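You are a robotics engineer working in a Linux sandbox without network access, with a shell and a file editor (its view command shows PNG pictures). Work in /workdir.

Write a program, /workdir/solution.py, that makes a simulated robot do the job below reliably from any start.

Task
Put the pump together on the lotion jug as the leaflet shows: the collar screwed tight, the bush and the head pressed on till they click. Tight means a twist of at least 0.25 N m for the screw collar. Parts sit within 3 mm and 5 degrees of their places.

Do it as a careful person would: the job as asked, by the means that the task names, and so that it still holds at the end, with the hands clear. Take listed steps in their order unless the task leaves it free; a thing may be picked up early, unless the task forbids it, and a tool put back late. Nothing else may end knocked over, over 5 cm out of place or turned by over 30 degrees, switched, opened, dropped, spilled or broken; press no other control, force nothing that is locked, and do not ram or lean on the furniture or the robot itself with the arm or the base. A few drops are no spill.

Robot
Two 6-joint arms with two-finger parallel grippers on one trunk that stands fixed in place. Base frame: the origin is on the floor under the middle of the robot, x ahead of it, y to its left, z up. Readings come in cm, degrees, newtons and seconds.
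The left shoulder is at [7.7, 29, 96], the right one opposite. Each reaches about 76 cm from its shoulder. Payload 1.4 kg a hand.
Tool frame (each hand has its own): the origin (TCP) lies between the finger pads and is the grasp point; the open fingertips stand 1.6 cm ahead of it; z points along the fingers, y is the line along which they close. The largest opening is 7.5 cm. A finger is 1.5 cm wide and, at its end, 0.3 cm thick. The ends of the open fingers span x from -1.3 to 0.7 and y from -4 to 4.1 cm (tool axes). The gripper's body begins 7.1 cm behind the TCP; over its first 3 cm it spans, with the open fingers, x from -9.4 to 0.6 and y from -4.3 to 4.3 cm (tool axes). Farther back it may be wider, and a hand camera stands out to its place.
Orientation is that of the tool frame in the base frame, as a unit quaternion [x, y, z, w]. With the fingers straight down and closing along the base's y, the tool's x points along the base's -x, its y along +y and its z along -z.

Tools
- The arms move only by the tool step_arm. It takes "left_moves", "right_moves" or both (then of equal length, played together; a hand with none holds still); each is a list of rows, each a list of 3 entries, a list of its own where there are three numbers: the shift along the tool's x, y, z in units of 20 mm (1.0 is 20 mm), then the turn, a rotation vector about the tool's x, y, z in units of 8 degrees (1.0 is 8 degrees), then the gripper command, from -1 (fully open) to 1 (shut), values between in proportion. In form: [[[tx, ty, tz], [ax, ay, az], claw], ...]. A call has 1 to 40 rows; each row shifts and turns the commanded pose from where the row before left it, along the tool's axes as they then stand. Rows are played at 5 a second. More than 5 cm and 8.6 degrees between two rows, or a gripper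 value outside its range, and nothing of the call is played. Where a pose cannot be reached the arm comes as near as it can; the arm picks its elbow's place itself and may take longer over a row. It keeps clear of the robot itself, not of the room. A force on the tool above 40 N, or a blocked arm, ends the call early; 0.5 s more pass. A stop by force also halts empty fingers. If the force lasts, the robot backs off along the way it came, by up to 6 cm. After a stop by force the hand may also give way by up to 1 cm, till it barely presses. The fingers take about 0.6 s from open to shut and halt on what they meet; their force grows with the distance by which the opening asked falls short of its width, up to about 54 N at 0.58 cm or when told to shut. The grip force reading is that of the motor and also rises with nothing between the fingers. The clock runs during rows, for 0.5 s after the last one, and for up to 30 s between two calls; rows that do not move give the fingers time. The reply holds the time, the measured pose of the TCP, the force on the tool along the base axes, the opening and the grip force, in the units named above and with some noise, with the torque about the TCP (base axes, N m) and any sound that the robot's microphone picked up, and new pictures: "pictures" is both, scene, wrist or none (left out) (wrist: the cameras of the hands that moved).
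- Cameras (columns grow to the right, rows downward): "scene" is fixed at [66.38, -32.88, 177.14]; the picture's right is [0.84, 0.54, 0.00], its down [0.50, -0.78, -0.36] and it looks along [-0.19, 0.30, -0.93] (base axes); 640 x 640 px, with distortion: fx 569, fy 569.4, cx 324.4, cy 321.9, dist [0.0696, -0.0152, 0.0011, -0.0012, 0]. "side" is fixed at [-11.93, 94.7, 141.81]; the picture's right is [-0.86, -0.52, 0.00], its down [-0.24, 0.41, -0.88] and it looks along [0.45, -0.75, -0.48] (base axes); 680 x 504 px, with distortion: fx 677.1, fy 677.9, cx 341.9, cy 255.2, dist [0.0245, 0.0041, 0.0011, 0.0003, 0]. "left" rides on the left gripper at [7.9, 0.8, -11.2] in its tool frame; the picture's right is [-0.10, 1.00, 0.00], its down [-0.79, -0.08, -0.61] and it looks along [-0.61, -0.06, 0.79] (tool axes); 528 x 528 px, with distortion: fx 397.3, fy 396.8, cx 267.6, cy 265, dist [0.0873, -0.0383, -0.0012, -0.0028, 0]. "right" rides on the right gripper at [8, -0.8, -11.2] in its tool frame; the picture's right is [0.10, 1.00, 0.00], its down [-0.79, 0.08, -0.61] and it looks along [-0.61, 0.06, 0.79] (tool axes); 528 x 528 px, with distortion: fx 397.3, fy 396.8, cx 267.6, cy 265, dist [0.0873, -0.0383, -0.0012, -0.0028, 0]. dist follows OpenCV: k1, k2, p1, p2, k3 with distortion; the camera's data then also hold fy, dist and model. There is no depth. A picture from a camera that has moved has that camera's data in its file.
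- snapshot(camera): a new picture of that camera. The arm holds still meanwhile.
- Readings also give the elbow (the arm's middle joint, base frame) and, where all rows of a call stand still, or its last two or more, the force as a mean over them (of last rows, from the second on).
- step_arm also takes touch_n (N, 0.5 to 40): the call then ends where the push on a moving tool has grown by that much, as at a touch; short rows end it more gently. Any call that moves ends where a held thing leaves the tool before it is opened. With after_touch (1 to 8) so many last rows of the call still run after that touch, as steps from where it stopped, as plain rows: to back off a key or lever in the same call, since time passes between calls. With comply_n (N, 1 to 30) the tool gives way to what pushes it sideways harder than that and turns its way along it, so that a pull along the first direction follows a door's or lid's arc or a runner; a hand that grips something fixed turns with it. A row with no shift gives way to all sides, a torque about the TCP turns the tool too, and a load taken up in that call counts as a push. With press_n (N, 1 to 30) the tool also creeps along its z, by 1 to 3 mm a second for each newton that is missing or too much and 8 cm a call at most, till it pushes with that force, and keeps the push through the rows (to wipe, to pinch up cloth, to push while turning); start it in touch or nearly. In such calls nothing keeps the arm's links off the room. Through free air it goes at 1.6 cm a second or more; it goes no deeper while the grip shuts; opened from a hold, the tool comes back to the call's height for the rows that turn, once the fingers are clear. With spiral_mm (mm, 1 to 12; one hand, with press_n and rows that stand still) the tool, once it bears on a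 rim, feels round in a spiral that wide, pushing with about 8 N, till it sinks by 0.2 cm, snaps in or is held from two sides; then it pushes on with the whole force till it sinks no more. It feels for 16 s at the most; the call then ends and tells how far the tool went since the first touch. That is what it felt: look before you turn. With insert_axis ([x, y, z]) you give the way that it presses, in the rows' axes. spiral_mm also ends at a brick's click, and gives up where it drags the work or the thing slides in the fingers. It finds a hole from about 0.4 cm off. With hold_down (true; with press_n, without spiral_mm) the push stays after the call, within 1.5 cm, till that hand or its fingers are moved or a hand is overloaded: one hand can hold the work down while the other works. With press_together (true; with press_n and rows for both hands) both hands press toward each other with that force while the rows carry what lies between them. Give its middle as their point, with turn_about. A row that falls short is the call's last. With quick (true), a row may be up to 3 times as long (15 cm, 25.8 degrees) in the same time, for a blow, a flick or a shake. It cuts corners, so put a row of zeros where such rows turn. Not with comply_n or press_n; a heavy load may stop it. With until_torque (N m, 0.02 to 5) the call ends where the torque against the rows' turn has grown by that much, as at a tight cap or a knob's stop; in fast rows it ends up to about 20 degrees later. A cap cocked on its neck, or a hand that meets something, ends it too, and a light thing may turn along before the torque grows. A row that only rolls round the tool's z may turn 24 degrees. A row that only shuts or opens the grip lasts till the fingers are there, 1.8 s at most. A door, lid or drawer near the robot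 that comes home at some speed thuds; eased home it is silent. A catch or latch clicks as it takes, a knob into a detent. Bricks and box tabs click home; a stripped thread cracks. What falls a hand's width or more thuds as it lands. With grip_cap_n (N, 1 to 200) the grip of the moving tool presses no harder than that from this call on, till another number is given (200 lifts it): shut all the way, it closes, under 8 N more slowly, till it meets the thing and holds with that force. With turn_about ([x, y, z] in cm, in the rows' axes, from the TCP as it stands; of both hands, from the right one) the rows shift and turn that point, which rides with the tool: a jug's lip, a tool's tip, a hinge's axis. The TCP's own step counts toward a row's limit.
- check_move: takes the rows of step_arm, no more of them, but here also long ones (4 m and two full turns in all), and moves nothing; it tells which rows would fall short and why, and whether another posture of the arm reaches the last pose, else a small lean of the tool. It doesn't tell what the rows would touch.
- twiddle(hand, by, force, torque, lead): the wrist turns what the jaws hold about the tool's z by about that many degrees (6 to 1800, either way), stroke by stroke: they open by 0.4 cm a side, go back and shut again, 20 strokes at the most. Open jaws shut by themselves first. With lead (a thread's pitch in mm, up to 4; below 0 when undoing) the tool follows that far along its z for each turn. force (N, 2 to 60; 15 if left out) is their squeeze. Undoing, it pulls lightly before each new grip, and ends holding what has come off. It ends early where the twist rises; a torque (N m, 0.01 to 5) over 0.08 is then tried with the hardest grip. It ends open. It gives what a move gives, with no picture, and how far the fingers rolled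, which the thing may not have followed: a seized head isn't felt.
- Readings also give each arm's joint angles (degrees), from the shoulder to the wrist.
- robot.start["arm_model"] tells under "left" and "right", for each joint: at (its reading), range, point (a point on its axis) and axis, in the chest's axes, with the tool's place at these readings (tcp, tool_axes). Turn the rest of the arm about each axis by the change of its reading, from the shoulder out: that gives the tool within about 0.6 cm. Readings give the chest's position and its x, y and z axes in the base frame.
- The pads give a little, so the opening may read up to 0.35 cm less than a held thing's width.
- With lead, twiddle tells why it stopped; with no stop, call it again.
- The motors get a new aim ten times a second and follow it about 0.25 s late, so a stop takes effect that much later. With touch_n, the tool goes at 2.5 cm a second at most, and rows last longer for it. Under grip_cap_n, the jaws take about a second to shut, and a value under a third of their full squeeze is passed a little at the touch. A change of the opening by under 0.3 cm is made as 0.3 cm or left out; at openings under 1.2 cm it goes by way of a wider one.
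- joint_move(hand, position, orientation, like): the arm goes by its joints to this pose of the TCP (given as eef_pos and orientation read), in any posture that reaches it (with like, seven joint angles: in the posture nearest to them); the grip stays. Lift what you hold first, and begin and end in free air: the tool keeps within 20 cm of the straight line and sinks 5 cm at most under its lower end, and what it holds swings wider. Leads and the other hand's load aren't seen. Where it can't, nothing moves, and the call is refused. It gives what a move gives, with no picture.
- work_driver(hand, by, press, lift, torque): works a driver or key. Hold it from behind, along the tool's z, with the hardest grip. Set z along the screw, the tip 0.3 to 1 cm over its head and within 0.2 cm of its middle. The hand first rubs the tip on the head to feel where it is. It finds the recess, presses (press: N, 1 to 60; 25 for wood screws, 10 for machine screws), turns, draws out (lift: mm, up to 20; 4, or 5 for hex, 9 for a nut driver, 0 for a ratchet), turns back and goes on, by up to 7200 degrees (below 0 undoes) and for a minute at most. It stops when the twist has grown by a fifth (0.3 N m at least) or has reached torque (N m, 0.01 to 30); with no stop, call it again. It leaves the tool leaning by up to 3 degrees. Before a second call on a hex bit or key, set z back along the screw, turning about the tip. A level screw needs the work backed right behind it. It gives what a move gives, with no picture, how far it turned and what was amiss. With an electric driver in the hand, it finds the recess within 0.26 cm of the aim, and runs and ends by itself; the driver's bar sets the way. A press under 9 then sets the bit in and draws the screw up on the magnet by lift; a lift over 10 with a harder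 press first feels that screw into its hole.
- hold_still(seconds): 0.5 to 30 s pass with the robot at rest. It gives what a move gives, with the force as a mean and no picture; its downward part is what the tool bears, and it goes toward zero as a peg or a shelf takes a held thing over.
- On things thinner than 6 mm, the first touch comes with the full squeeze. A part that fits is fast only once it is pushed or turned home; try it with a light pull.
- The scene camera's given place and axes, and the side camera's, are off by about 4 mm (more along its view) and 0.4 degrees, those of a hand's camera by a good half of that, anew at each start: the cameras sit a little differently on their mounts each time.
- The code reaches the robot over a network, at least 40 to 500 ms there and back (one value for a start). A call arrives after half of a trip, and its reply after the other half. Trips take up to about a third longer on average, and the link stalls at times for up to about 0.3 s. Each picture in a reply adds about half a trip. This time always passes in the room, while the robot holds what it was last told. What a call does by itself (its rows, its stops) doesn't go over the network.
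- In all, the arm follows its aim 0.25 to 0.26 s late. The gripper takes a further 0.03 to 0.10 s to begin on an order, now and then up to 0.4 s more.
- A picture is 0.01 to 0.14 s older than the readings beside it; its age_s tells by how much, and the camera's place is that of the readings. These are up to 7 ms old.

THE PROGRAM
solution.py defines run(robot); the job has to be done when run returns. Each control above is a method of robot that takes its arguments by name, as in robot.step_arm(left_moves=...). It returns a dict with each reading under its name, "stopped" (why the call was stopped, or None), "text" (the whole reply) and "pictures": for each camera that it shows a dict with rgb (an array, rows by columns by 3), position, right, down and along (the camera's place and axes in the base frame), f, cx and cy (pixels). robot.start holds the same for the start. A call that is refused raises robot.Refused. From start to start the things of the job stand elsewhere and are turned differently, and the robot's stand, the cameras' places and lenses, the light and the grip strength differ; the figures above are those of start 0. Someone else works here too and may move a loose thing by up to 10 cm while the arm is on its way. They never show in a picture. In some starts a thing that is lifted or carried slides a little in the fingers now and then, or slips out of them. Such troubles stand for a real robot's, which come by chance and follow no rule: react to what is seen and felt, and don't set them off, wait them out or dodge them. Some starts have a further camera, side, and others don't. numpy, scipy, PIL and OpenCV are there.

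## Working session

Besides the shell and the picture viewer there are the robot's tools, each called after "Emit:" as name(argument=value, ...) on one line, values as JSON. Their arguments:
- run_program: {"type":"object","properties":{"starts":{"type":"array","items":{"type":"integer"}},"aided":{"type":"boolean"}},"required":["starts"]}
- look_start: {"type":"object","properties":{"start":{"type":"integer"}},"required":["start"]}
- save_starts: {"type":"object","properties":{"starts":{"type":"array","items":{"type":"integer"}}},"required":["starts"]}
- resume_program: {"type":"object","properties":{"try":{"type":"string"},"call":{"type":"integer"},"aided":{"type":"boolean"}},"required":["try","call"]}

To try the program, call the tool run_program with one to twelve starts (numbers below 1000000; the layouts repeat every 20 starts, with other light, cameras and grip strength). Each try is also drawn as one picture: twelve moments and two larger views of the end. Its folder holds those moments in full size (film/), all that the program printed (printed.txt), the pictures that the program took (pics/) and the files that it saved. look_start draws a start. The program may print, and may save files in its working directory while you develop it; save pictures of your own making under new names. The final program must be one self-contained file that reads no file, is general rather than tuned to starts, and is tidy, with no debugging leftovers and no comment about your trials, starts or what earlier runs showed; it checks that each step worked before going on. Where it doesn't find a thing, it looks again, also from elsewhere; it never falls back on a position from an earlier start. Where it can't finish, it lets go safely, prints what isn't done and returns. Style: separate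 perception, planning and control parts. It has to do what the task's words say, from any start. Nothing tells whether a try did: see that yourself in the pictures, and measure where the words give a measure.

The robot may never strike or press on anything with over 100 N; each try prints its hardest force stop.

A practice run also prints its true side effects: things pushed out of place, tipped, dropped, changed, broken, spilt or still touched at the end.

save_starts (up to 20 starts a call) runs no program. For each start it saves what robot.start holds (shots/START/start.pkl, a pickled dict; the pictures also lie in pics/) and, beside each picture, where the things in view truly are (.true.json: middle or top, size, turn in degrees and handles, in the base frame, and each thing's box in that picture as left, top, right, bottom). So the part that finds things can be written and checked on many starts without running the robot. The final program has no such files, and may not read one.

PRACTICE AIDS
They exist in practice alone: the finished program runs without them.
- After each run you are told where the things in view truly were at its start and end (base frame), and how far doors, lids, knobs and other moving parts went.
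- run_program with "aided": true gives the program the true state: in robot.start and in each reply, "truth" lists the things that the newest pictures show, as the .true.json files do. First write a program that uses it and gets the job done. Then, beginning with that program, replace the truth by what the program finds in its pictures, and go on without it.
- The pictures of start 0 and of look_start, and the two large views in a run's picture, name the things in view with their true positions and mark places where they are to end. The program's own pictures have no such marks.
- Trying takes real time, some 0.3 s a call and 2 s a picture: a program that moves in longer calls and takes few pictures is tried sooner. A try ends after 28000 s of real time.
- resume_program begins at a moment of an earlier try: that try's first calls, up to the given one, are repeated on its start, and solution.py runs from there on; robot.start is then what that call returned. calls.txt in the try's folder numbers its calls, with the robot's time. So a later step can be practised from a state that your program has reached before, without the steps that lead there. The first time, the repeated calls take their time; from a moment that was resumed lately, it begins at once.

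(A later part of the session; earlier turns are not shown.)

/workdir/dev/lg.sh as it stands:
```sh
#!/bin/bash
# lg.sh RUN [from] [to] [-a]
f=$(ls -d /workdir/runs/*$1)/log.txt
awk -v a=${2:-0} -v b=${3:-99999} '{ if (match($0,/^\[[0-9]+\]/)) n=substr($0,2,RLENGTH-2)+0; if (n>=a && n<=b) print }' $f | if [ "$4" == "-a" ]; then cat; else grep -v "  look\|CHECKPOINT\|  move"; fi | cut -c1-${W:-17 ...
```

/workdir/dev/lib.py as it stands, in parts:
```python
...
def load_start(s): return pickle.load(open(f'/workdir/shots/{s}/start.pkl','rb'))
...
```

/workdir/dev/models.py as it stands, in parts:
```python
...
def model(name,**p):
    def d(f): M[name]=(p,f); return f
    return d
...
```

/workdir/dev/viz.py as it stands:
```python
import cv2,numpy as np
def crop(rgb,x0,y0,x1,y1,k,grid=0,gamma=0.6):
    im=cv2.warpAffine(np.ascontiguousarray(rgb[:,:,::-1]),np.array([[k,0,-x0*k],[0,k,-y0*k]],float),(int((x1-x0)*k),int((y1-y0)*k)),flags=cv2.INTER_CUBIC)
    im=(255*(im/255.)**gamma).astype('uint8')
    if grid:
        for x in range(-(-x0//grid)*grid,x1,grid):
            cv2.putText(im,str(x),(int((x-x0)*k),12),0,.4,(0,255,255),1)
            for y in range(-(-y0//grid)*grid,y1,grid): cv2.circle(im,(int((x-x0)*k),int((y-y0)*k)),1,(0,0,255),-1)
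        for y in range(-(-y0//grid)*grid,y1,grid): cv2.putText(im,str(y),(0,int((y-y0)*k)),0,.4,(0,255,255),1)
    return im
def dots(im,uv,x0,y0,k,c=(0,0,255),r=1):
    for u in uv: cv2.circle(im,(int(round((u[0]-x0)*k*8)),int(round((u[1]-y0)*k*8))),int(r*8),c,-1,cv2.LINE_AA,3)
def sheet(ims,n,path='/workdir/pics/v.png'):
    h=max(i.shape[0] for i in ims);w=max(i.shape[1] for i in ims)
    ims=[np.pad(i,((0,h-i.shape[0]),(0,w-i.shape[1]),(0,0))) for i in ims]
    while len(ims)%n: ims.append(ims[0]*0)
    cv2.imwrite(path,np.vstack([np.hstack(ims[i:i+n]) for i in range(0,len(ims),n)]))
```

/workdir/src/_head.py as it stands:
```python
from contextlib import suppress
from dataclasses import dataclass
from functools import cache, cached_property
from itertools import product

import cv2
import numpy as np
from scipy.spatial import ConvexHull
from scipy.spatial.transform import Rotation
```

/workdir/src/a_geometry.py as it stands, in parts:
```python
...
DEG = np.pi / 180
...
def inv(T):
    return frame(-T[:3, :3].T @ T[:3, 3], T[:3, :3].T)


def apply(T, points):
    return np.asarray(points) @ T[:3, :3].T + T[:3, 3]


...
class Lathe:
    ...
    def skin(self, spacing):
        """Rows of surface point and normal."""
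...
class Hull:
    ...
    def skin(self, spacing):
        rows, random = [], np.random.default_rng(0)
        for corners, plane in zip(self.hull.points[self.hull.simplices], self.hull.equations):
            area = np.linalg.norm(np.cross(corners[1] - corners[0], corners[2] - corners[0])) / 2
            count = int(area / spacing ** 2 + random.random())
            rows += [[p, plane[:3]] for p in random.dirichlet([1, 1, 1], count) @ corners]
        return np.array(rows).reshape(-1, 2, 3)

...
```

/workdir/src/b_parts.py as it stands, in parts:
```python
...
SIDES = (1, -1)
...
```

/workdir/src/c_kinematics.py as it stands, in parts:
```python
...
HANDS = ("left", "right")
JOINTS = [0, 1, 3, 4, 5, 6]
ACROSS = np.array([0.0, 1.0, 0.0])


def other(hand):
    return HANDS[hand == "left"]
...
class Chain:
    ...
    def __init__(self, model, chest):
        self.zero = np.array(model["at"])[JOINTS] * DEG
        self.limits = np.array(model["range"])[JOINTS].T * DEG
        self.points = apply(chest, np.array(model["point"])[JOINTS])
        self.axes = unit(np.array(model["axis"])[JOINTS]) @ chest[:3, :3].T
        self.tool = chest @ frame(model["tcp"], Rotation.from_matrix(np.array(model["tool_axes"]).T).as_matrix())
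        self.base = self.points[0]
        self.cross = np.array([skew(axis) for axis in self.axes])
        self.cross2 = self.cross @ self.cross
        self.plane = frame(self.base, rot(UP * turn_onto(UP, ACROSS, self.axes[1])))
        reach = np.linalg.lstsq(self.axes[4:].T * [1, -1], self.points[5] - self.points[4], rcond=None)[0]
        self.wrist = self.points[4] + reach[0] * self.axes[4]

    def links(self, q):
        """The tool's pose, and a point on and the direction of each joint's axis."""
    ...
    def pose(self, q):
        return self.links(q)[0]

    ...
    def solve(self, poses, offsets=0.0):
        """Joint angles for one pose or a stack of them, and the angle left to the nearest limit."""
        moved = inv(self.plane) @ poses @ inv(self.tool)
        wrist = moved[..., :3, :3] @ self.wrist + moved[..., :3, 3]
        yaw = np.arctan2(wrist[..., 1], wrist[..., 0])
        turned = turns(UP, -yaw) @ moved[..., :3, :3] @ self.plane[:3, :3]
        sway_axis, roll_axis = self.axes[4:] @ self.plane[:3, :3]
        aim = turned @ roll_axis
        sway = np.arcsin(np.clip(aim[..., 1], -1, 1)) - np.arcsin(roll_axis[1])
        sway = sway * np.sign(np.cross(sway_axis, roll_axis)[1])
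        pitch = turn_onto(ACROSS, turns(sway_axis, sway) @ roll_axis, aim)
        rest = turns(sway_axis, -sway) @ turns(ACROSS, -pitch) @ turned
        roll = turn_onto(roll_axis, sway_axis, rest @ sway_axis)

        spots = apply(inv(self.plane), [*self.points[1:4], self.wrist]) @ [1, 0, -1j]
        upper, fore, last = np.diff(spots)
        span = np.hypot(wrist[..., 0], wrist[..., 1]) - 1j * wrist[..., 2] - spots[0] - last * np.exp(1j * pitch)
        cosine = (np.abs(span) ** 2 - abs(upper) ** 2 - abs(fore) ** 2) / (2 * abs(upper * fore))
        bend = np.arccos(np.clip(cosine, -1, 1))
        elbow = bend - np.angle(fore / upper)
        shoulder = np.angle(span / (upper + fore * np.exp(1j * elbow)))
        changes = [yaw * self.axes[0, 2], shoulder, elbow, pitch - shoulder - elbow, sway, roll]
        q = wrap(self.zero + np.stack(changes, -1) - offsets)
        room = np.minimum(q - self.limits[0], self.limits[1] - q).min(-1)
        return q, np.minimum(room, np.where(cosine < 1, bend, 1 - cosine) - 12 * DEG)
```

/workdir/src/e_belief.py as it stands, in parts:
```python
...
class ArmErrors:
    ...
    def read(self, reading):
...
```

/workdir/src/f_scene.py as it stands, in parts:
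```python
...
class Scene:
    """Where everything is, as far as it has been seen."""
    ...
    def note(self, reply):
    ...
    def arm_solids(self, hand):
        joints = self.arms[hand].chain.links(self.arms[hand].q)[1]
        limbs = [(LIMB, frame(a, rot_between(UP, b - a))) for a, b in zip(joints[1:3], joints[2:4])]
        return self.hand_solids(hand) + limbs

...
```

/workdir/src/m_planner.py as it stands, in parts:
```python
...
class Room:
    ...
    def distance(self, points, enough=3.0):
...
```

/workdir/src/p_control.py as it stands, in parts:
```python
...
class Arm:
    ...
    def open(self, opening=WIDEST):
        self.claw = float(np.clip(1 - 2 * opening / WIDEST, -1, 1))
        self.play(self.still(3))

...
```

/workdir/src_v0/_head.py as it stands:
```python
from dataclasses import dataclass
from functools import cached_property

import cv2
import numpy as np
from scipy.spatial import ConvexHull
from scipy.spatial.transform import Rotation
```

```bash
cd /workdir && for r in 020_start1 020_start6; do echo == $r; W=190 dev/lg.sh $r 0 260| grep -v "found\|TRUTH" | head -70; done; grep -h "out of reach" runs/020_start6/replies.txt | cut -c1-900 | head -4
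```

```text
== 020_start1
[17] KNOWN ['gasket', 'steel ball', 'spring', 'bush', 'collar', 'clip', 'head']
[17] gasket OnJug l 1.9 -80/40>-40/40 h0.7 w0.6
[26] grasp error [-0.09 -0.16  0.11 -0.14 -0.   -0.11]
[27] opening 0.62 0.60
[29] gasket OnJug l 0.6 ->-40/40 h0.4 w0.7
[38] miss [-0.05  0.07  0.  ] turn 0.31 height 0.19
[42]   on jug gasket True ['0.93/320 0.93/320 0.93/320', '0.85/246 0.85/263 0.85/264']
[42] rests gasket height -0.01 miss [-0.03  0.08  0.  ] turn 0.31
[47] barrel OnJug l 2.7 -18/4>-40/80 h3.4 w3.2
[54] grasp error [-0.03  0.04  0.11  0.02 -0.1   0.18]
[55] opening 3.10 3.20
[57] barrel OnJug l 2.4 ->-41/80 h4.6 w3.2
[66] miss [0.37 0.33 0.  ] turn 0.74 height 0.07
[70] miss [0.15 0.45 0.  ] turn 0.77 height 0.28
[74] miss [-0.03 -0.01  0.  ] turn 0.41 height 0.01
[76] down 0.00 [-0.24  0.34  0.  ] 1.31
[76] SETBACK barrel the barrel gave way in the fingers
[79] barrel OnJug l 2.4 ->-39/80 h4.6 w3.2
[88] miss [ 0.07 -0.03  0.  ] turn 0.75 height 0.12
[90] down 0.00 [-0.17  0.25  0.  ] 1.07
[90] SETBACK barrel the barrel gave way in the fingers
[93] barrel OnJug l 2.3 ->-38/81 h4.0 w3.2
[102] miss [-0.21 -0.14  0.  ] turn 1.72 height 0.01
[106] miss [0.36 0.33 0.  ] turn 1.92 height 0.12
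[110] miss [-0.26 -0.09  0.  ] turn 2.98 height -0.19
[114] miss [-0.15 -0.19  0.  ] turn 6.22 height 0.07
[118] miss [-0.08  0.03  0.  ] turn 7.85 height 0.21
[118] SETBACK barrel the barrel does not line up
[122] barrel OnTable l 4.2 ->11/2 h0.0 w3.2
[131] barrel OnTable l 4.6 14/6>12/6 h0.0 w3.2
[139] grasp error [-0.32 -0.03 -0.16 -0.09  0.34  0.17]
[140] opening 3.08 3.20
[142] barrel OnJug l 2.8 ->-38/90 h4.0 w3.2
[152] miss [-0.01 -0.02  0.  ] turn 2.76 height -0.01
[157] miss [-0.21 -0.29  0.  ] turn 5.04 height 0.36
[162] miss [ 0.07 -0.04  0.  ] turn 2.06 height 0.20
[164] down 0.00 [-0.27  0.28  0.  ] 1.67
[164] SETBACK barrel the barrel gave way in the fingers
[167] barrel OnJug l 2.8 ->-39/90 h4.0 w3.2
[176] miss [-0.19 -0.17  0.  ] turn 0.45 height 0.30
[181] miss [-0.26 -0.05  0.  ] turn 2.73 height 0.06
[186] miss [-0.   -0.14  0.  ] turn 2.78 height 0.44
[187] STOPPED stopped in row 18 (left hand): the force on the tool changed by as much as was asked; the commanded pose now lies on the row's line, as far along as the tool got
[187] SETBACK barrel the barrel met something on its way down
[190] barrel OnJug l 2.8 ->-39/90 h4.0 w3.2
[199] miss [-0.19 -0.07  0.  ] turn 2.85 height -0.05
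[204] miss [-0.34 -0.26  0.  ] turn 1.61 height 0.21
[209] miss [ 0.09 -0.01  0.  ] turn 1.57 height 0.37
[211] down 0.00 [-0.29  0.29  0.  ] 1.73
[211] SETBACK barrel the barrel gave way in the fingers
[214] barrel OnTable l 4.2 ->12/6 h0.0 w3.2
[223] barrel OnTable l 4.7 12/6>12/6 h0.0 w3.2
[229] grasp error [-0.11 -0.   -0.03  0.11  0.15  0.07]
[230] opening 3.08 3.20
[232] barrel OnTable l 4.4 ->12/6 h0.0 w3.2
[240] barrel OnJug l 2.7 12/4>-40/80 h3.4 w3.2
[248] grasp error [ 0.08 -0.01 -0.04  0.17  0.12 -0.17]
[249] opening 3.08 3.20
[251] barrel OnJug l 2.2 ->-40/80 h4.0 w3.2
[260] miss [-0.29 -0.04  0.  ] turn 2.84 height -0.05
== 020_start6
[17] KNOWN ['gasket', 'barrel', 'steel ball', 'spring', 'piston', 'bush', 'collar', 'blue ball', 'clip', 'head']
[17] gasket OnJug l 1.5 80/20>-39/20 h0.6 w0.6
[25] grasp error [-0.03  0.01  0.    0.12 -0.05  0.06]
[26] opening 0.61 0.60
[28] gasket OnJug l 0.3 ->-40/20 h0.4 w0.7
[37] miss [-0.01 -0.02  0.  ] turn 0.05 height -0.02
[41]   on jug gasket True ['0.96/320 0.96/320', '0.88/273 0.88/274']
[41] rests gasket height 0.02 miss [0.01 0.   0.  ] turn 0.20
[41] barrel OnJug l 2.7 14/4>-40/80 h3.4 w3.2
[49] grasp error [-0.09  0.03 -0.01  0.06 -0.05 -0.09]
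[50] opening 3.12 3.20
[52] barrel OnJug l 2.2 ->-40/80 h4.0 w3.2
[61] miss [-0.12  0.14  0.  ] turn 0.45 height -0.05
[65] miss [-0.05 -0.09  0.  ] turn 0.51 height -0.29
[66] STOPPED stopped in row 12 (left hand): the force on the tool changed by as much as was asked; the commanded pose now lies on the row's line, as far along as the tool got
[66] SETBACK barrel the barrel met something on its way down
[69] barrel OnJug l 2.2 ->-40/81 h4.0 w3.2
[77] miss [-0.04  0.09  0.  ] turn 0.42 height 0.06
[80] down 0.00 [-0.34  0.21  0.  ] 2.07
[80] SETBACK barrel the barrel gave way in the fingers
[83] barrel OnJug l 3.2 ->-0/88 h4.0 w3.2
[91] SETBACK barrel the barrel is not in the fingers as it was
[94] barrel OnTable l 4.1 ->-132/2 h0.0 w3.2
[103] barrel OnTable r 3.7 49/4>48/4 h0.0 w3.2
[112] grasp error [ 0.09 -0.04  0.26  0.04 -0.18 -0.03]
[113] opening 3.08 3.20
[115] barrel OnTable r 4.5 ->48/4 h0.0 w3.2
[122] barrel OnJug r 2.2 49/25>150/60 h2.8 w3.2
[130] grasp error [ 0.    0.13  0.08 -0.   -0.03  0.04]
[131] opening 3.08 3.20
[133] barrel OnJug r 1.7 ->150/60 h2.8 w3.2
[138] SETBACK barrel a pose is out of reach
[140] barrel OnJug r 1.6 ->150/60 h2.8 w3.2
[145] SETBACK barrel a pose is out of reach
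[147] barrel OnJug r 1.6 ->150/60 h2.8 w3.2
[152] SETBACK barrel a pose is out of reach
[154] barrel OnTable r 3.8 ->49/24 h0.0 w3.2
[162] barrel OnTable r 3.7 47/5>48/4 h0.0 w3.2
[169] grasp error [ 0.09 -0.06  0.11 -0.42 -0.23 -0.02]
[170] opening 3.10 3.20
[172] barrel OnTable r 3.7 ->48/5 h0.0 w3.2
[180] barrel OnJug r 2.1 48/44>-70/40 h4.0 w3.2
[188] grasp error [-0.16 -0.29 -0.24 -0.35  0.22  0.09]
[189] opening 3.10 3.20
[191] barrel OnJug r 1.5 ->140/40 h4.6 w3.2
[196] SETBACK barrel a pose is out of reach
[199] barrel OnJug r 1.5 ->-70/40 h4.6 w3.2
[204] SETBACK barrel a pose is out of reach
[206] barrel OnJug r 1.5 ->140/40 h4.6 w3.2
[211] SETBACK barrel a pose is out of reach
[214] barrel OnTable r 3.5 ->160/40 h0.0 w3.2
[223] barrel OnTable r 3.2 51/19>50/20 h0.0 w3.2
[230] grasp error [-0.07  0.01 -0.08  0.03 -0.06  0.1 ]
[231] opening 3.97 3.20
[231] SETBACK barrel the fingers did not shut on the barrel
[235] GIVE UP the barrel would not go into place
[239] END ['barrel', 'steel ball', 'spring', 'piston', 'bush', 'collar', 'blue ball', 'clip', 'head'] real 379 cpu 134 sim 576.20
[134] step_arm {'left_moves': 19, 'pictures': 'none'} time: 351.2 | left_eef_pos: [36.3, 18.72, 102.75] | left_orientation: [0.397, 0.873, -0.132, 0.25] | left_force: [1.6, -0.4, 0.8] | left_ft_torque: [0.01, 0.08, 0.04] | left_grip_width: 4.69 | left_grasp_force: 0.0 | left_joint angles: [14.2, -4.9, 0.0, 100.9, 57.0, 70.4, -29.9] | left_elbow: [5.81, 30.11, 122.28] | left hand out of reach, approached as far as the arm can: row 15 (row 15: the arm would meet the other arm; short by 1.8 cm and 4.0 degrees) | right_eef_pos: [33.83, 9.75, 80.5] | right_orientation: [-0.414, 0.885, 0.093, 0.191] | right_force: [0.5, 0.5, -1.1] | right_ft_torque: [-0.04, -0.04, -0.01] | right_grip_width: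 3.08 | right_grasp_force: 27.1 | right_joint angles: [55.1, 42.8, 0.0, 87.2, 25.4, 91.6, 4.7] | right_elbow: [17.41, -13.6, 115.39] | left joints allow a turn about the tool's z of: [0.0, -10.0] | chest pos
[136] step_arm {'right_moves': 35, 'pictures': 'none'} time: 353.3 | left_eef_pos: [36.32, 18.72, 102.75] | left_orientation: [0.397, 0.873, -0.132, 0.25] | left_force: [1.6, 0.3, 1.5] | left_ft_torque: [0.04, 0.07, 0.05] | left_grip_width: 4.69 | left_grasp_force: 0.0 | left_joint angles: [14.2, -4.9, 0.0, 100.9, 57.0, 70.4, -29.9] | left_elbow: [5.81, 30.11, 122.28] | right_eef_pos: [33.79, 9.73, 80.54] | right_orientation: [-0.414, 0.885, 0.093, 0.19] | right_force: [0.1, 0.0, -1.9] | right_ft_torque: [-0.03, -0.02, 0.0] | right_grip_width: 3.08 | right_grasp_force: 27.1 | right_joint angles: [55.2, 42.8, 0.0, 87.2, 25.6, 91.6, 4.7] | right_elbow: [17.41, -13.6, 115.39] | right hand out of reach, approached as far as the arm can: row 1 (row 1: the arm would meet the other arm; short by 1.7 cm and 1.0 degrees) | right joints allow a turn about the tool's z of: [110.0, -120.0] | chest p
[141] step_arm {'left_moves': 5, 'pictures': 'none'} time: 359.1 | left_eef_pos: [36.31, 18.72, 102.75] | left_orientation: [0.397, 0.873, -0.132, 0.251] | left_force: [1.1, 0.1, 1.2] | left_ft_torque: [0.04, 0.03, 0.03] | left_grip_width: 4.69 | left_grasp_force: 0.1 | left_joint angles: [14.2, -4.9, 0.0, 101.0, 56.9, 70.4, -29.9] | left_elbow: [5.69, 30.09, 122.3] | left hand out of reach, approached as far as the arm can: row 1 (row 1: the arm would meet the other arm; short by 1.9 cm and 4.0 degrees) | right_eef_pos: [33.82, 9.77, 80.63] | right_orientation: [-0.414, 0.885, 0.094, 0.191] | right_force: [0.7, 0.8, -1.4] | right_ft_torque: [0.0, -0.02, 0.0] | right_grip_width: 3.08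 | right_grasp_force: 26.8 | right_joint angles: [55.1, 42.7, 0.0, 87.1, 25.7, 91.6, 4.7] | right_elbow: [17.4, -13.71, 115.41] | left joints allow a turn about the tool's z of: [0.0, 0.0] | chest position: [
[143] step_arm {'right_moves': 35, 'pictures': 'none'} time: 361.1 | left_eef_pos: [36.31, 18.72, 102.75] | left_orientation: [0.397, 0.873, -0.132, 0.251] | left_force: [1.4, -0.1, 0.5] | left_ft_torque: [0.04, 0.04, 0.06] | left_grip_width: 4.69 | left_grasp_force: 0.0 | left_joint angles: [14.2, -4.9, 0.0, 101.0, 56.9, 70.4, -29.9] | left_elbow: [5.69, 30.09, 122.3] | right_eef_pos: [33.83, 9.8, 80.65] | right_orientation: [-0.414, 0.885, 0.094, 0.191] | right_force: [1.1, 1.4, -2.0] | right_ft_torque: [0.01, -0.04, 0.01] | right_grip_width: 3.08 | right_grasp_force: 26.6 | right_joint angles: [55.1, 42.7, 0.0, 87.1, 25.7, 91.6, 4.7] | right_elbow: [17.4, -13.71, 115.41] | right hand out of reach, approached as far as the arm can: row 1 (row 1: the arm would meet the other arm; short by 1.9 cm and 1.0 degrees) | right joints allow a turn about the tool's z of: [110.0, -120.0] | chest 
```

```bash
cd /workdir && grep -H -o "^\[[0-9]*\]\|[a-z]* hand out of reach[^|]*" runs/*/replies.txt | awk -F: '/out of reach/{print prev, $0} {prev=$2}' | sed 's/approached as far as the arm can//; s/replies.txt//' | cut -c1-200 | head -50; cat dev/lib.py; cat dev/t6.py
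```

```text
[597] runs/020_start0/:left hand out of reach, : row 22 (row 22: the arm would meet the robot's body; short by 0.4 cm and 1.0 degrees) 
[134] runs/020_start6/:left hand out of reach, : row 15 (row 15: the arm would meet the other arm; short by 1.8 cm and 4.0 degrees) 
[136] runs/020_start6/:right hand out of reach, : row 1 (row 1: the arm would meet the other arm; short by 1.7 cm and 1.0 degrees) 
[141] runs/020_start6/:left hand out of reach, : row 1 (row 1: the arm would meet the other arm; short by 1.9 cm and 4.0 degrees) 
[143] runs/020_start6/:right hand out of reach, : row 1 (row 1: the arm would meet the other arm; short by 1.9 cm and 1.0 degrees) 
[148] runs/020_start6/:left hand out of reach, : row 1 (row 1: the arm would meet the other arm; short by 1.9 cm and 4.0 degrees) 
[150] runs/020_start6/:right hand out of reach, : row 1 (row 1: the arm would meet the other arm; short by 1.9 cm and 1.0 degrees) 
[194] runs/020_start6/:right hand out of reach, : row 21 (row 21: the arm would meet the other arm; short by 0.5 cm and 4.0 degrees) 
[198] runs/020_start6/:left hand out of reach, : row 10 (row 10: joint 4 at its end (1 is at the shoulder); short by 0.4 cm and 0.0 degrees) 
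[200] runs/020_start6/:left hand out of reach, : row 3 (row 3: the arm would meet the other arm; short by 0.6 cm and 2.0 degrees) 
[202] runs/020_start6/:right hand out of reach, : row 1 (row 1: the arm would meet the other arm; short by 0.8 cm and 5.0 degrees) 
[209] runs/020_start6/:right hand out of reach, : row 1 (row 1: the arm would meet the other arm; short by 0.4 cm and 3.0 degrees) 
[213] runs/020_start6/:left hand out of reach, : row 1 (row 1: the arm would meet the other arm; short by 0.4 cm and 0.0 degrees) 
import glob,pickle,json,sys,time,os
sys.path.insert(0,'/workdir/dev')
from viz import *
for _f in ['/workdir/src/_head.py']+sorted(glob.glob('/workdir/src/[a-z]_*.py')):
    exec(compile(open(_f).read(),_f,'exec'))
np.set_printoptions(precision=2,suppress=True,linewidth=200)

def load_start(s): return pickle.load(open(f'/workdir/shots/{s}/start.pkl','rb'))
def truth(s):
    T={}
    for c in ['scene','left','right','side']:
        f=f'/workdir/shots/{s}/pics/000_{c}.true.json'
        if not os.path.exists(f): continue
        for t in json.load(open(f))['things']:
            n=t['name']
            if n=='parts board': n='left board' if t['size'][2]>3 else 'right board'
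            T[n]=t
    return T
exec(open('/workdir/dev/lib.py').read());exec(open('/workdir/dev/hooks.py').read())
def truth_scene(s):
    sc=Scene(load_start(s));T={short(t) if 'board' not in n else n:t for n,t in truth(s).items()}
    if 'jug' not in T:
        st=load_start(s);find_workplace(View(sc,'scene',st['pictures']['scene']))
    for n,t in T.items():
        if n: sc.belief.put(n,true_pose(n,t),spread(.1,1))
    return sc
if __name__=='__main__':
  for s in map(int,sys.argv[1].split(',')):
    sc=truth_scene(s)
    if not all(map(sc.knows,('jug',*BOARDS))): print(s,'no furniture');continue
    o=[]
    for n in PARTS:
        t0=time.time();t=plan_move(sc,n)
        if t.hand and isinstance(t.target,OnTable):
            sc.belief.put(n,t.target.pose,spread(.1,1));t2=plan_move(sc,n);o.append('%s RELAY %s to %s tilt %.0f then %s (%.0fs)'%(n,describe(t),t.target.pose[:2,3].round(),tilt(t.target.pose)/DEG,describe(t2),time.time()-t0))
        elif t.cost>3.5: o.append('%s %s (%.0fs)'%(n,describe(t),time.time()-t0))
        sc.belief.put(n,inv(sc.pose('jug'))@lifted(seat_pose(sc,n),PARTS[n].waits),spread(.1,1),'jug')
        j=sc.pose(n)[:3,3]
        f=lambda r:'NONE' if r[0] is None else '%s%.0f'%(r[0][0],np.arccos(-r[1][2,2])/DEG)
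        if n=='bush': o.append('press '+f(plan_reach(sc,n,j+[0,0,.9],(.6,0,1.46),2.3)))
        if n=='collar': o.append('screw '+f(plan_reach(sc,n,j+[0,0,-.6],(0,0,.6),7,80*DEG)))
        sc.belief.put(n,inv(sc.pose('jug'))@seat_pose(sc,n),spread(.1,1),'jug')
    print(s,' | '.join(o),flush=True)
```

```bash
cd /workdir && cat > dev/t7.py <<'EOF'
exec(open('/workdir/dev/lib.py').read())
import re,ast
def reply(run,call):
    for l in open(f'/workdir/runs/{run}/replies.txt'):
        if l.startswith('[%d]'%call):
            d={}
            for f in l.split(' | '):
                m=re.match(r'(?:.*} )?([a-z_ ]+): (.*)',f)
                if m:
                    try: d[m[1]]=ast.literal_eval(m[2].strip())
                    except: pass
            return d
if __name__=='__main__':
  for run,s,calls in (('020_start6',6,(134,194,200,202,209)),('020_start0',0,(597,))):
    sc=Scene(load_start(s))
    for c in calls:
        r=reply(run,c);sc.note(r)
        print(run,c)
        for h in HANDS:
            a=sc.arms[h];T,P,A=a.chain.links(a.q);print(' ',h,'q',a.q/DEG,'tcp',T[:3,3],'z',T[:3,2]);print('    ',P.round(1).tolist(), 'in tool',apply(inv(T),P[3:]).round(1).tolist())
        names=['f','f','palm','cam','upper','fore']
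        L,R=sc.arm_solids('left'),sc.arm_solids('right');out=[]
        for i,(a,Ta) in enumerate(L):
            for j,(b,Tb) in enumerate(R):
                out.append((round(float(b.distance(apply(inv(Tb)@Ta,a.skin[:,0])).min()),1),names[i],names[j]))
        print('  ',sorted(out)[:4])
  print(sc.arms['left'].chain.limits/DEG)
EOF
python dev/t7.py
```

```text
020_start6 134
  left q [ 14.24  -4.86 100.89  57.02  70.46 -29.96] tcp [ 36.31  18.72 102.75] z [ 0.33 -0.43 -0.84]
     [[6.0, 30.0, 91.9], [7.9, 29.5, 96.0], [5.8, 30.1, 122.3], [30.0, 23.9, 125.7], [36.7, 22.2, 120.9], [34.4, 21.6, 116.1]] in tool [[-5.6, -2.2, -23.6], [-7.8, 2.0, -16.6], [-4.4, -0.0, -13.1]]
  right q [55.16 42.78 87.3  25.44 91.71  4.66] tcp [33.83  9.75 80.5 ] z [ 0.26  0.32 -0.91]
     [[6.0, -30.0, 91.9], [7.2, -28.4, 96.0], [17.4, -13.6, 115.4], [30.3, 4.9, 104.2], [34.1, 10.4, 99.1], [33.0, 8.6, 94.2]] in tool [[-4.4, -0.2, -24.0], [-8.3, 0.3, -16.6], [-4.4, 0.0, -13.1]]
   [(6.3, 'palm', 'fore'), (6.7, 'f', 'palm'), (7.1, 'f', 'fore'), (8.2, 'palm', 'palm')]
020_start6 194
  left q [ 18.69  17.79  69.33  77.2   61.62 -59.16] tcp [ 41.    13.33 104.82] z [ 0.07 -0.53 -0.85]
     [[6.0, 30.0, 91.9], [7.9, 29.4, 96.0], [15.5, 26.8, 121.1], [38.4, 19.0, 128.4], [43.9, 17.2, 122.3], [40.6, 16.5, 118.2]] in tool [[-7.4, -1.8, -23.1], [-6.4, 3.4, -16.6], [-4.4, -0.0, -13.1]]
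  right q [ 55.17  22.01  87.18  44.03 110.9  -39.16] tcp [38.04  1.14 96.95] z [ 0.53  0.14 -0.83]
     [[6.0, -30.0, 91.9], [7.2, -28.4, 96.0], [12.8, -20.2, 120.5], [27.1, 0.4, 118.1], [31.1, 6.0, 113.3], [30.9, 3.6, 108.5]] in tool [[-2.7, -2.0, -23.6], [-7.5, -2.5, -16.6], [-4.4, 0.0, -13.1]]
   [(2.1, 'f', 'palm'), (2.4, 'palm', 'palm'), (2.9, 'f', 'palm'), (4.1, 'f', 'f')]
020_start6 200
  left q [ 19.87  15.61  67.97  78.33  65.21 -52.6 ] tcp [ 40.14  13.64 106.53] z [ 0.12 -0.49 -0.86]
     [[6.0, 30.0, 91.9], [7.9, 29.3, 96.0], [14.6, 26.9, 121.4], [36.8, 18.9, 130.1], [42.5, 16.8, 124.3], [39.4, 16.4, 120.1]] in tool [[-6.9, -1.9, -23.3], [-6.8, 3.1, -16.6], [-4.4, -0.0, -13.1]]
  right q [ 55.07  21.87  87.52  44.23 110.81 -39.6 ] tcp [37.99  0.92 96.85] z [ 0.53  0.14 -0.84]
     [[6.0, -30.0, 91.9], [7.2, -28.4, 96.0], [12.8, -20.3, 120.5], [27.1, 0.3, 118.0], [31.1, 5.9, 113.2], [30.9, 3.5, 108.4]] in tool [[-2.7, -2.0, -23.6], [-7.4, -2.5, -16.6], [-4.4, 0.0, -13.1]]
   [(2.4, 'f', 'palm'), (3.3, 'palm', 'palm'), (3.6, 'f', 'palm'), (3.9, 'f', 'f')]
020_start6 202
  left q [ 19.86  15.61  67.98  77.87  65.26 -52.26] tcp [ 40.3   13.59 106.56] z [ 0.13 -0.49 -0.86]
     [[6.0, 30.0, 91.9], [7.9, 29.3, 96.0], [14.6, 26.9, 121.4], [36.8, 18.9, 130.1], [42.6, 16.8, 124.4], [39.5, 16.3, 120.1]] in tool [[-6.8, -1.9, -23.4], [-6.8, 3.1, -16.6], [-4.4, -0.0, -13.1]]
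  right q [ 55.04  21.84  87.56  44.21 110.8  -39.62] tcp [38.    0.9  96.85] z [ 0.53  0.14 -0.84]
     [[6.0, -30.0, 91.9], [7.2, -28.4, 96.0], [12.8, -20.3, 120.5], [27.2, 0.3, 118.0], [31.1, 5.9, 113.2], [30.9, 3.4, 108.4]] in tool [[-2.7, -2.0, -23.6], [-7.4, -2.5, -16.6], [-4.4, 0.0, -13.1]]
   [(2.4, 'f', 'palm'), (3.4, 'palm', 'palm'), (3.5, 'f', 'palm'), (4.0, 'f', 'f')]
020_start6 209
  left q [ 18.81  17.69  69.57  76.6   61.65 -58.92] tcp [ 41.1   13.21 104.81] z [ 0.08 -0.53 -0.85]
     [[6.0, 30.0, 91.9], [7.9, 29.4, 96.0], [15.5, 26.8, 121.1], [38.4, 19.0, 128.3], [43.9, 17.1, 122.3], [40.6, 16.5, 118.2]] in tool [[-7.4, -1.8, -23.1], [-6.4, 3.4, -16.6], [-4.4, -0.0, -13.1]]
  right q [ 55.04  22.7   86.46  45.05 111.96 -41.73] tcp [38.42  0.79 96.98] z [ 0.54  0.12 -0.84]
     [[6.0, -30.0, 91.9], [7.2, -28.4, 96.0], [13.0, -20.0, 120.4], [27.4, 0.6, 118.0], [31.3, 6.1, 113.0], [31.1, 3.6, 108.4]] in tool [[-2.6, -2.1, -23.5], [-7.3, -2.6, -16.6], [-4.4, 0.0, -13.1]]
   [(1.8, 'f', 'palm'), (2.7, 'f', 'palm'), (2.8, 'palm', 'palm'), (4.0, 'f', 'f')]
020_start0 597
  left q [-17.91  -5.67 159.5  -10.85  83.68  -3.3 ] tcp [31.71 36.64 81.15] z [ 0.6   0.08 -0.79]
     [[6.0, 30.0, 91.9], [7.9, 30.6, 96.0], [5.4, 29.8, 122.3], [20.8, 34.8, 102.9], [28.1, 37.1, 99.4], [27.2, 36.4, 94.2]] in tool [[-4.4, -0.8, -24.0], [-8.3, 0.2, -16.6], [-4.4, -0.0, -13.1]]
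  right q [-34.12  -1.05  99.66  70.49  85.31 -19.  ] tcp [ 28.41 -45.27 100.22] z [ 0.2  -0.04 -0.98]
     [[6.0, -30.0, 91.9], [7.7, -31.1, 96.0], [7.3, -30.9, 122.4], [28.1, -44.9, 124.7], [32.4, -47.9, 118.1], [29.9, -45.9, 113.9]] in tool [[-4.6, 0.6, -24.0], [-8.1, -1.3, -16.6], [-4.4, 0.0, -13.1]]
   [(51.9, 'fore', 'fore'), (52.0, 'upper', 'fore'), (52.3, 'fore', 'upper'), (52.4, 'upper', 'upper')]
[[-148.  -88.    2.  -88.    2. -118.]
 [ 173.  118.  175.   88.  178.  118.]]
```

```bash
cd /workdir && grep "^\[24[3-8]\]" runs/020_start0/replies.txt | sed 's/| left_[^|]*//g; s/| chest.*//; s/| right_joint[^|]*//; s/| right_elbow[^|]*//' | cut -c1-700; echo; grep "^\[49[89]\]\|^\[500\]" runs/020_start0/replies.txt | sed 's/| left_[^|]*//g; s/| chest.*//; s/| right_joint[^|]*//; s/| right_elbow[^|]*//' | cut -c1-500; ls runs/020_start0/ck runs/020_start1/ck runs/020_start6/ck runs/020_start4/ck | tr '\n' ' '; ls src
```

```text
[244] step_arm {'right_moves': 3, 'pictures': 'none'} time: 465.1 | right_eef_pos: [47.76, -2.67, 91.2] | right_orientation: [-0.291, 0.946, 0.054, 0.129] | right_force: [3.4, 2.1, 3.3] | right_mean force: [1.8, 1.35, 2.54] | right_ft_torque: [-0.04, 0.06, -0.03] | right_grip_width: 2.14 | right_grasp_force: 0.5 | right joints allow a turn about the tool's z of: [120.0, -50.0] 
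[245] step_arm {'right_moves': 10, 'pictures': 'none', 'press_n': 20, 'insert_axis': [0.25316587786242245, 0.001478045217172068, 0.9674217558378995]} time: 467.6 | right_eef_pos: [47.74, -2.65, 90.75] | right_orientation: [-0.292, 0.945, 0.056, 0.137] | right_force: [-0.9, -0.5, 20.7] | right_mean force: [0.35, -0.15, 17.03] | right_ft_torque: [-0.1, 0.14, -0.01] | right_grip_width: 2.14 | right_grasp_force: 0.6 | right joints allow a turn about the tool's z of: [120.0, -40.0] 
[246] step_arm {'right_moves': 10, 'pictures': 'none', 'press_n': 26, 'insert_axis': [0.2696069295470062, 0.0018686595391346052, 0.9629686452069781]} time: 470.2 | right_eef_pos: [47.61, -2.72, 90.39] | right_orientation: [-0.293, 0.945, 0.055, 0.135] | right_force: [-2.7, -2.6, 25.9] | right_mean force: [-2.53, -1.82, 24.39] | right_ft_torque: [-0.16, 0.1, -0.04] | right_grip_width: 2.14 | right_grasp_force: 0.9 | right joints allow a turn about the tool's z of: [120.0, -30.0] 
[247] step_arm {'right_moves': 7, 'pictures': 'none'} time: 472.2 | right_eef_pos: [47.78, -2.67, 90.76] | right_orientation: [-0.292, 0.947, 0.054, 0.125] | right_force: [-4.2, -3.0, 11.8] | right_mean force: [-5.09, -2.91, 11.89] | right_ft_torque: [-0.07, 0.0, 0.01] | right_grip_width: 2.14 | right_grasp_force: 0.5 | right joints allow a turn about the tool's z of: [120.0, -40.0] 
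[248] step_arm {'right_moves': 3, 'pictures': 'none'} time: 474.3 | right_eef_pos: [47.92, -2.59, 91.13] | right_orientation: [-0.292, 0.946, 0.054, 0.129] | right_force: [-5.1, -3.5, -0.9] | right_mean force: [-5.37, -3.54, -1.53] | right_ft_torque: [0.03, -0.03, 0.01] | right_grip_width: 3.33 | right_grasp_force: 0.1 | right joints allow a turn about the tool's z of: [120.0, -50.0] 

[498] step_arm {'right_moves': 6, 'pictures': 'none', 'touch_n': 10} time: 986.7 | right_eef_pos: [47.31, -2.65, 94.6] | right_orientation: [0.023, 0.984, 0.016, 0.178] | right_force: [4.2, 4.0, 3.5] | right_mean force: [4.36, 3.26, 3.6] | right_ft_torque: [-0.01, 0.03, 0.01] | right_grip_width: 3.67 | right_grasp_force: 25.9 | right joints allow a turn about the tool's z of: [80.0, -70.0] 
[500] step_arm {'right_moves': 3, 'pictures': 'none'} time: 989.1 | right_eef_pos: [47.29, -2.63, 94.57] | right_orientation: [0.022, 0.984, 0.016, 0.177] | right_force: [-0.3, 0.4, 0.1] | right_mean force: [-0.28, 0.01, 0.08] | right_ft_torque: [-0.01, 0.01, -0.01] | right_grip_width: 4.78 | right_grasp_force: 0.0 | right joints allow a turn about the tool's z of: [80.0, -70.0] 
runs/020_start0/ck: 117.pkl 129.pkl 142.pkl 150.pkl 161.pkl 17.pkl 176.pkl 187.pkl 202.pkl 214.pkl 233.pkl 251.pkl 262.pkl 277.pkl 28.pkl 35.pkl 381.pkl 392.pkl 413.pkl 425.pkl 433.pkl 444.pkl 461.pkl 47.pkl 476.pkl 488.pkl 50.pkl 503.pkl 515.pkl 526.pkl 534.pkl 539.pkl 549.pkl 557.pkl 563.pkl 569.pkl 575.pkl 586.pkl 595.pkl 606.pkl 61.pkl 614.pkl 619.pkl 624.pkl 635.pkl 643.pkl 656.pkl 66.pkl 68.pkl 79.pkl 87.pkl 97.pkl  runs/020_start1/ck: 122.pkl 131.pkl 142.pkl 167.pkl 17.pkl 190.pkl 214.pkl 223.pkl 232.pkl 240.pkl 251.pkl 274.pkl 29.pkl 303.pkl 331.pkl 340.pkl 351.pkl 378.pkl 42.pkl 47.pkl 57.pkl 79.pkl 93.pkl  runs/020_start4/ck: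 109.pkl 121.pkl 140.pkl 152.pkl 17.pkl 171.pkl 183.pkl 202.pkl 219.pkl 231.pkl 250.pkl 28.pkl 350.pkl 362.pkl 383.pkl 394.pkl 421.pkl 433.pkl 441.pkl 45.pkl 451.pkl 470.pkl 57.pkl 70.pkl 84.pkl 96.pkl  runs/020_start6/ck: 103.pkl 115.pkl 122.pkl 133.pkl 140.pkl 147.pkl 154.pkl 162.pkl 17.pkl 172.pkl 180.pkl 191.pkl 199.pkl 206.pkl 214.pkl 223.pkl 28.pkl 41.pkl 52.pkl 69.pkl 83.pkl 94.pkl _head.py
a_geometry.py
b_parts.py
c_kinematics.py
d_view.py
e_belief.py
f_scene.py
g_finder.py
m_planner.py
p_control.py
s_looking.py
t_task.py
```

```bash
cd /workdir && cp -r src src_v1 && python - <<'EOF'
import re
def sub(f,a,b,n=1):
    s=open('src/'+f).read()
    assert s.count(a)>=1,(f,a)
    assert n==0 or s.count(a)==n,(f,a,s.count(a))
    open('src/'+f,'w').write(s.replace(a,b))

# kinematics: reach margin in cm, elbow limit
sub('c_kinematics.py','''        self.limits = np.array(model["range"])[JOINTS].T * DEG
''','''        self.limits = np.array(model["range"])[JOINTS].T * DEG
        self.limits[1, 2] = min(self.limits[1, 2], TIGHTEST_ELBOW)
''')
sub('c_kinematics.py','''ACROSS = np.array([0.0, 1.0, 0.0])
''','''ACROSS = np.array([0.0, 1.0, 0.0])
TIGHTEST_ELBOW = 156 * DEG      # beyond this the wrist comes too near the shoulder
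ROOM_PER_CM = 4.5 * DEG         # what spare reach is worth, against a joint's spare travel
''')
sub('c_kinematics.py','''        room = np.minimum(q - self.limits[0], self.limits[1] - q).min(-1)
        return q, np.minimum(room, np.where(cosine < 1, bend, 1 - cosine) - 12 * DEG)''',
'''        room = np.minimum(q - self.limits[0], self.limits[1] - q).min(-1)
        return q, np.minimum(room, (abs(upper) + abs(fore) - np.abs(span) - 0.2) * ROOM_PER_CM)''')
EOF
cat > /tmp/t.py <<'EOF'
exec(open('/workdir/dev/lib.py').read())
sc=Scene(load_start(6));a=sc.arms['left'];c=a.chain
for e in (2,5,10,15,20,30,40):
    q=np.array([0,60,e,30,90,0])*DEG;T=c.pose(q);print(e,c.solve(T)[0]/DEG,c.solve(T)[1]/DEG)
EOF
python /tmp/t.py
```

```text
2 [-0.   48.52 25.5  17.99 90.   -0.  ] 0.31260148210387795
5 [-0.   51.46 22.47 21.07 90.   -0.  ] -0.2323254905718756
10 [-0.   56.41 17.34 26.25 90.   -0.  ] -0.787844506042196
15 [-0.   60.59 13.78 30.63 90.   -0.  ] -0.9016527562939678
20 [-0.   60.07 19.86 30.08 90.   -0.  ] -0.5735332659503897
30 [-0.   60.03 29.94 30.03 90.   -0.  ] 1.4051453241296186
40 [-0.   60.02 39.96 30.02 90.   -0.  ] 5.133108402544144
```

```bash
cd /workdir && cat > dev/ed.py <<'EOF'
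def sub(f,a,b,n=1):
    p='/workdir/src/'+f;s=open(p).read()
    assert s.count(a)>=1,(f,a)
    assert n==0 or s.count(a)==n,(f,a,s.count(a))
    open(p,'w').write(s.replace(a,b))
def swap(f,start,end,new):
    "replaces from the text start up to (not including) the text end"
    p='/workdir/src/'+f;s=open(p).read()
    assert s.count(start)==1,(f,start,s.count(start))
    i=s.index(start);j=s.index(end,i+len(start)) if end else len(s)
    open(p,'w').write(s[:i]+new+s[j:])
EOF
cat > /tmp/t.py <<'EOF'
exec(open('/workdir/dev/t7.py').read().split("if __name__")[0])
def bulk(scene,hand,q,opening):
    tool,joints,_=scene.arms[hand].chain.links(q)
    limbs=[(*(a+s*(b-a)),6.0) for a,b in zip(joints[1:3],joints[2:4]) for s in (.25,.5,.75,1)]+[(*joints[4],6.5)]
    balls=[(x,side*(y+opening/2*k),z,r) for side in SIDES for x,y,k,z,r in ((-0.3,0,1,0,1.6),(-2,0.5,1,-3.2,2.8),(-4.4,2,0,-8,5.8))]
    balls+=[(-4.4,0,-14,5),(*scene.mounts[hand][:3,3],3.5)]
    balls=np.array(balls);balls[:,:3]=apply(tool,balls[:,:3])
    return np.vstack([limbs,balls])
def apart(a,b):
    d=np.linalg.norm(a[:,None,:3]-b[:,:3],axis=2)-a[:,3:]-b[:,3]
    return d.min().round(1),np.unravel_index(d.argmin(),d.shape)
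for run,s,calls in (('020_start6',6,(134,194,200,202,209,61,77)),('020_start0',0,range(30,500,6)),('020_start4',4,range(30,460,6))):
    sc=Scene(load_start(s));o=[]
    for c in calls:
        r=reply(run,c)
        if not r: continue
        sc.note(r)
        d,ij=apart(*[bulk(sc,h,sc.arms[h].q,sc.openings[h]) for h in HANDS])
        if d<12:o.append('%d:%.1f(%d,%d)'%(c,d,*ij))
    print(run,' '.join(o))
EOF
python /tmp/t.py
```

```text
020_start6 134:-0.4(12,8) 194:-1.3(14,8) 200:-1.7(14,8) 202:-1.7(14,8) 209:-1.6(14,8)
020_start0 36:2.8(14,14) 42:2.1(14,12) 108:2.9(14,10) 114:3.1(14,9) 132:2.8(14,14) 168:1.5(8,11) 174:0.4(14,11) 228:0.8(14,7) 234:1.1(11,11) 246:2.2(14,6) 288:1.9(13,16) 294:3.0(9,11) 306:3.1(9,11) 312:1.8(12,16) 318:3.0(9,11) 330:2.9(9,11) 336:1.8(12,16) 342:3.0(9,11) 354:2.8(9,11) 360:1.8(12,16) 366:3.0(9,11) 378:3.9(9,11) 402:2.0(11,8) 450:1.3(13,16) 462:3.1(14,16) 468:3.3(11,8) 474:2.0(11,8) 498:2.4(11,8)
020_start4 42:2.8(6,11) 60:1.4(16,8) 72:1.0(16,8) 102:2.6(8,14) 132:1.9(14,14) 138:0.4(14,14) 162:2.4(14,14) 168:3.8(8,14) 186:1.8(14,11) 210:2.3(8,14) 216:2.4(8,14) 234:1.5(14,11) 264:2.4(8,14) 270:2.3(8,14) 276:3.9(14,9) 282:2.6(8,14) 294:2.5(8,14) 300:3.7(14,9) 306:2.4(8,14) 324:2.4(8,14) 330:3.9(14,9) 336:2.2(8,14) 348:4.0(8,14) 372:3.3(14,11) 408:3.8(14,8)
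```

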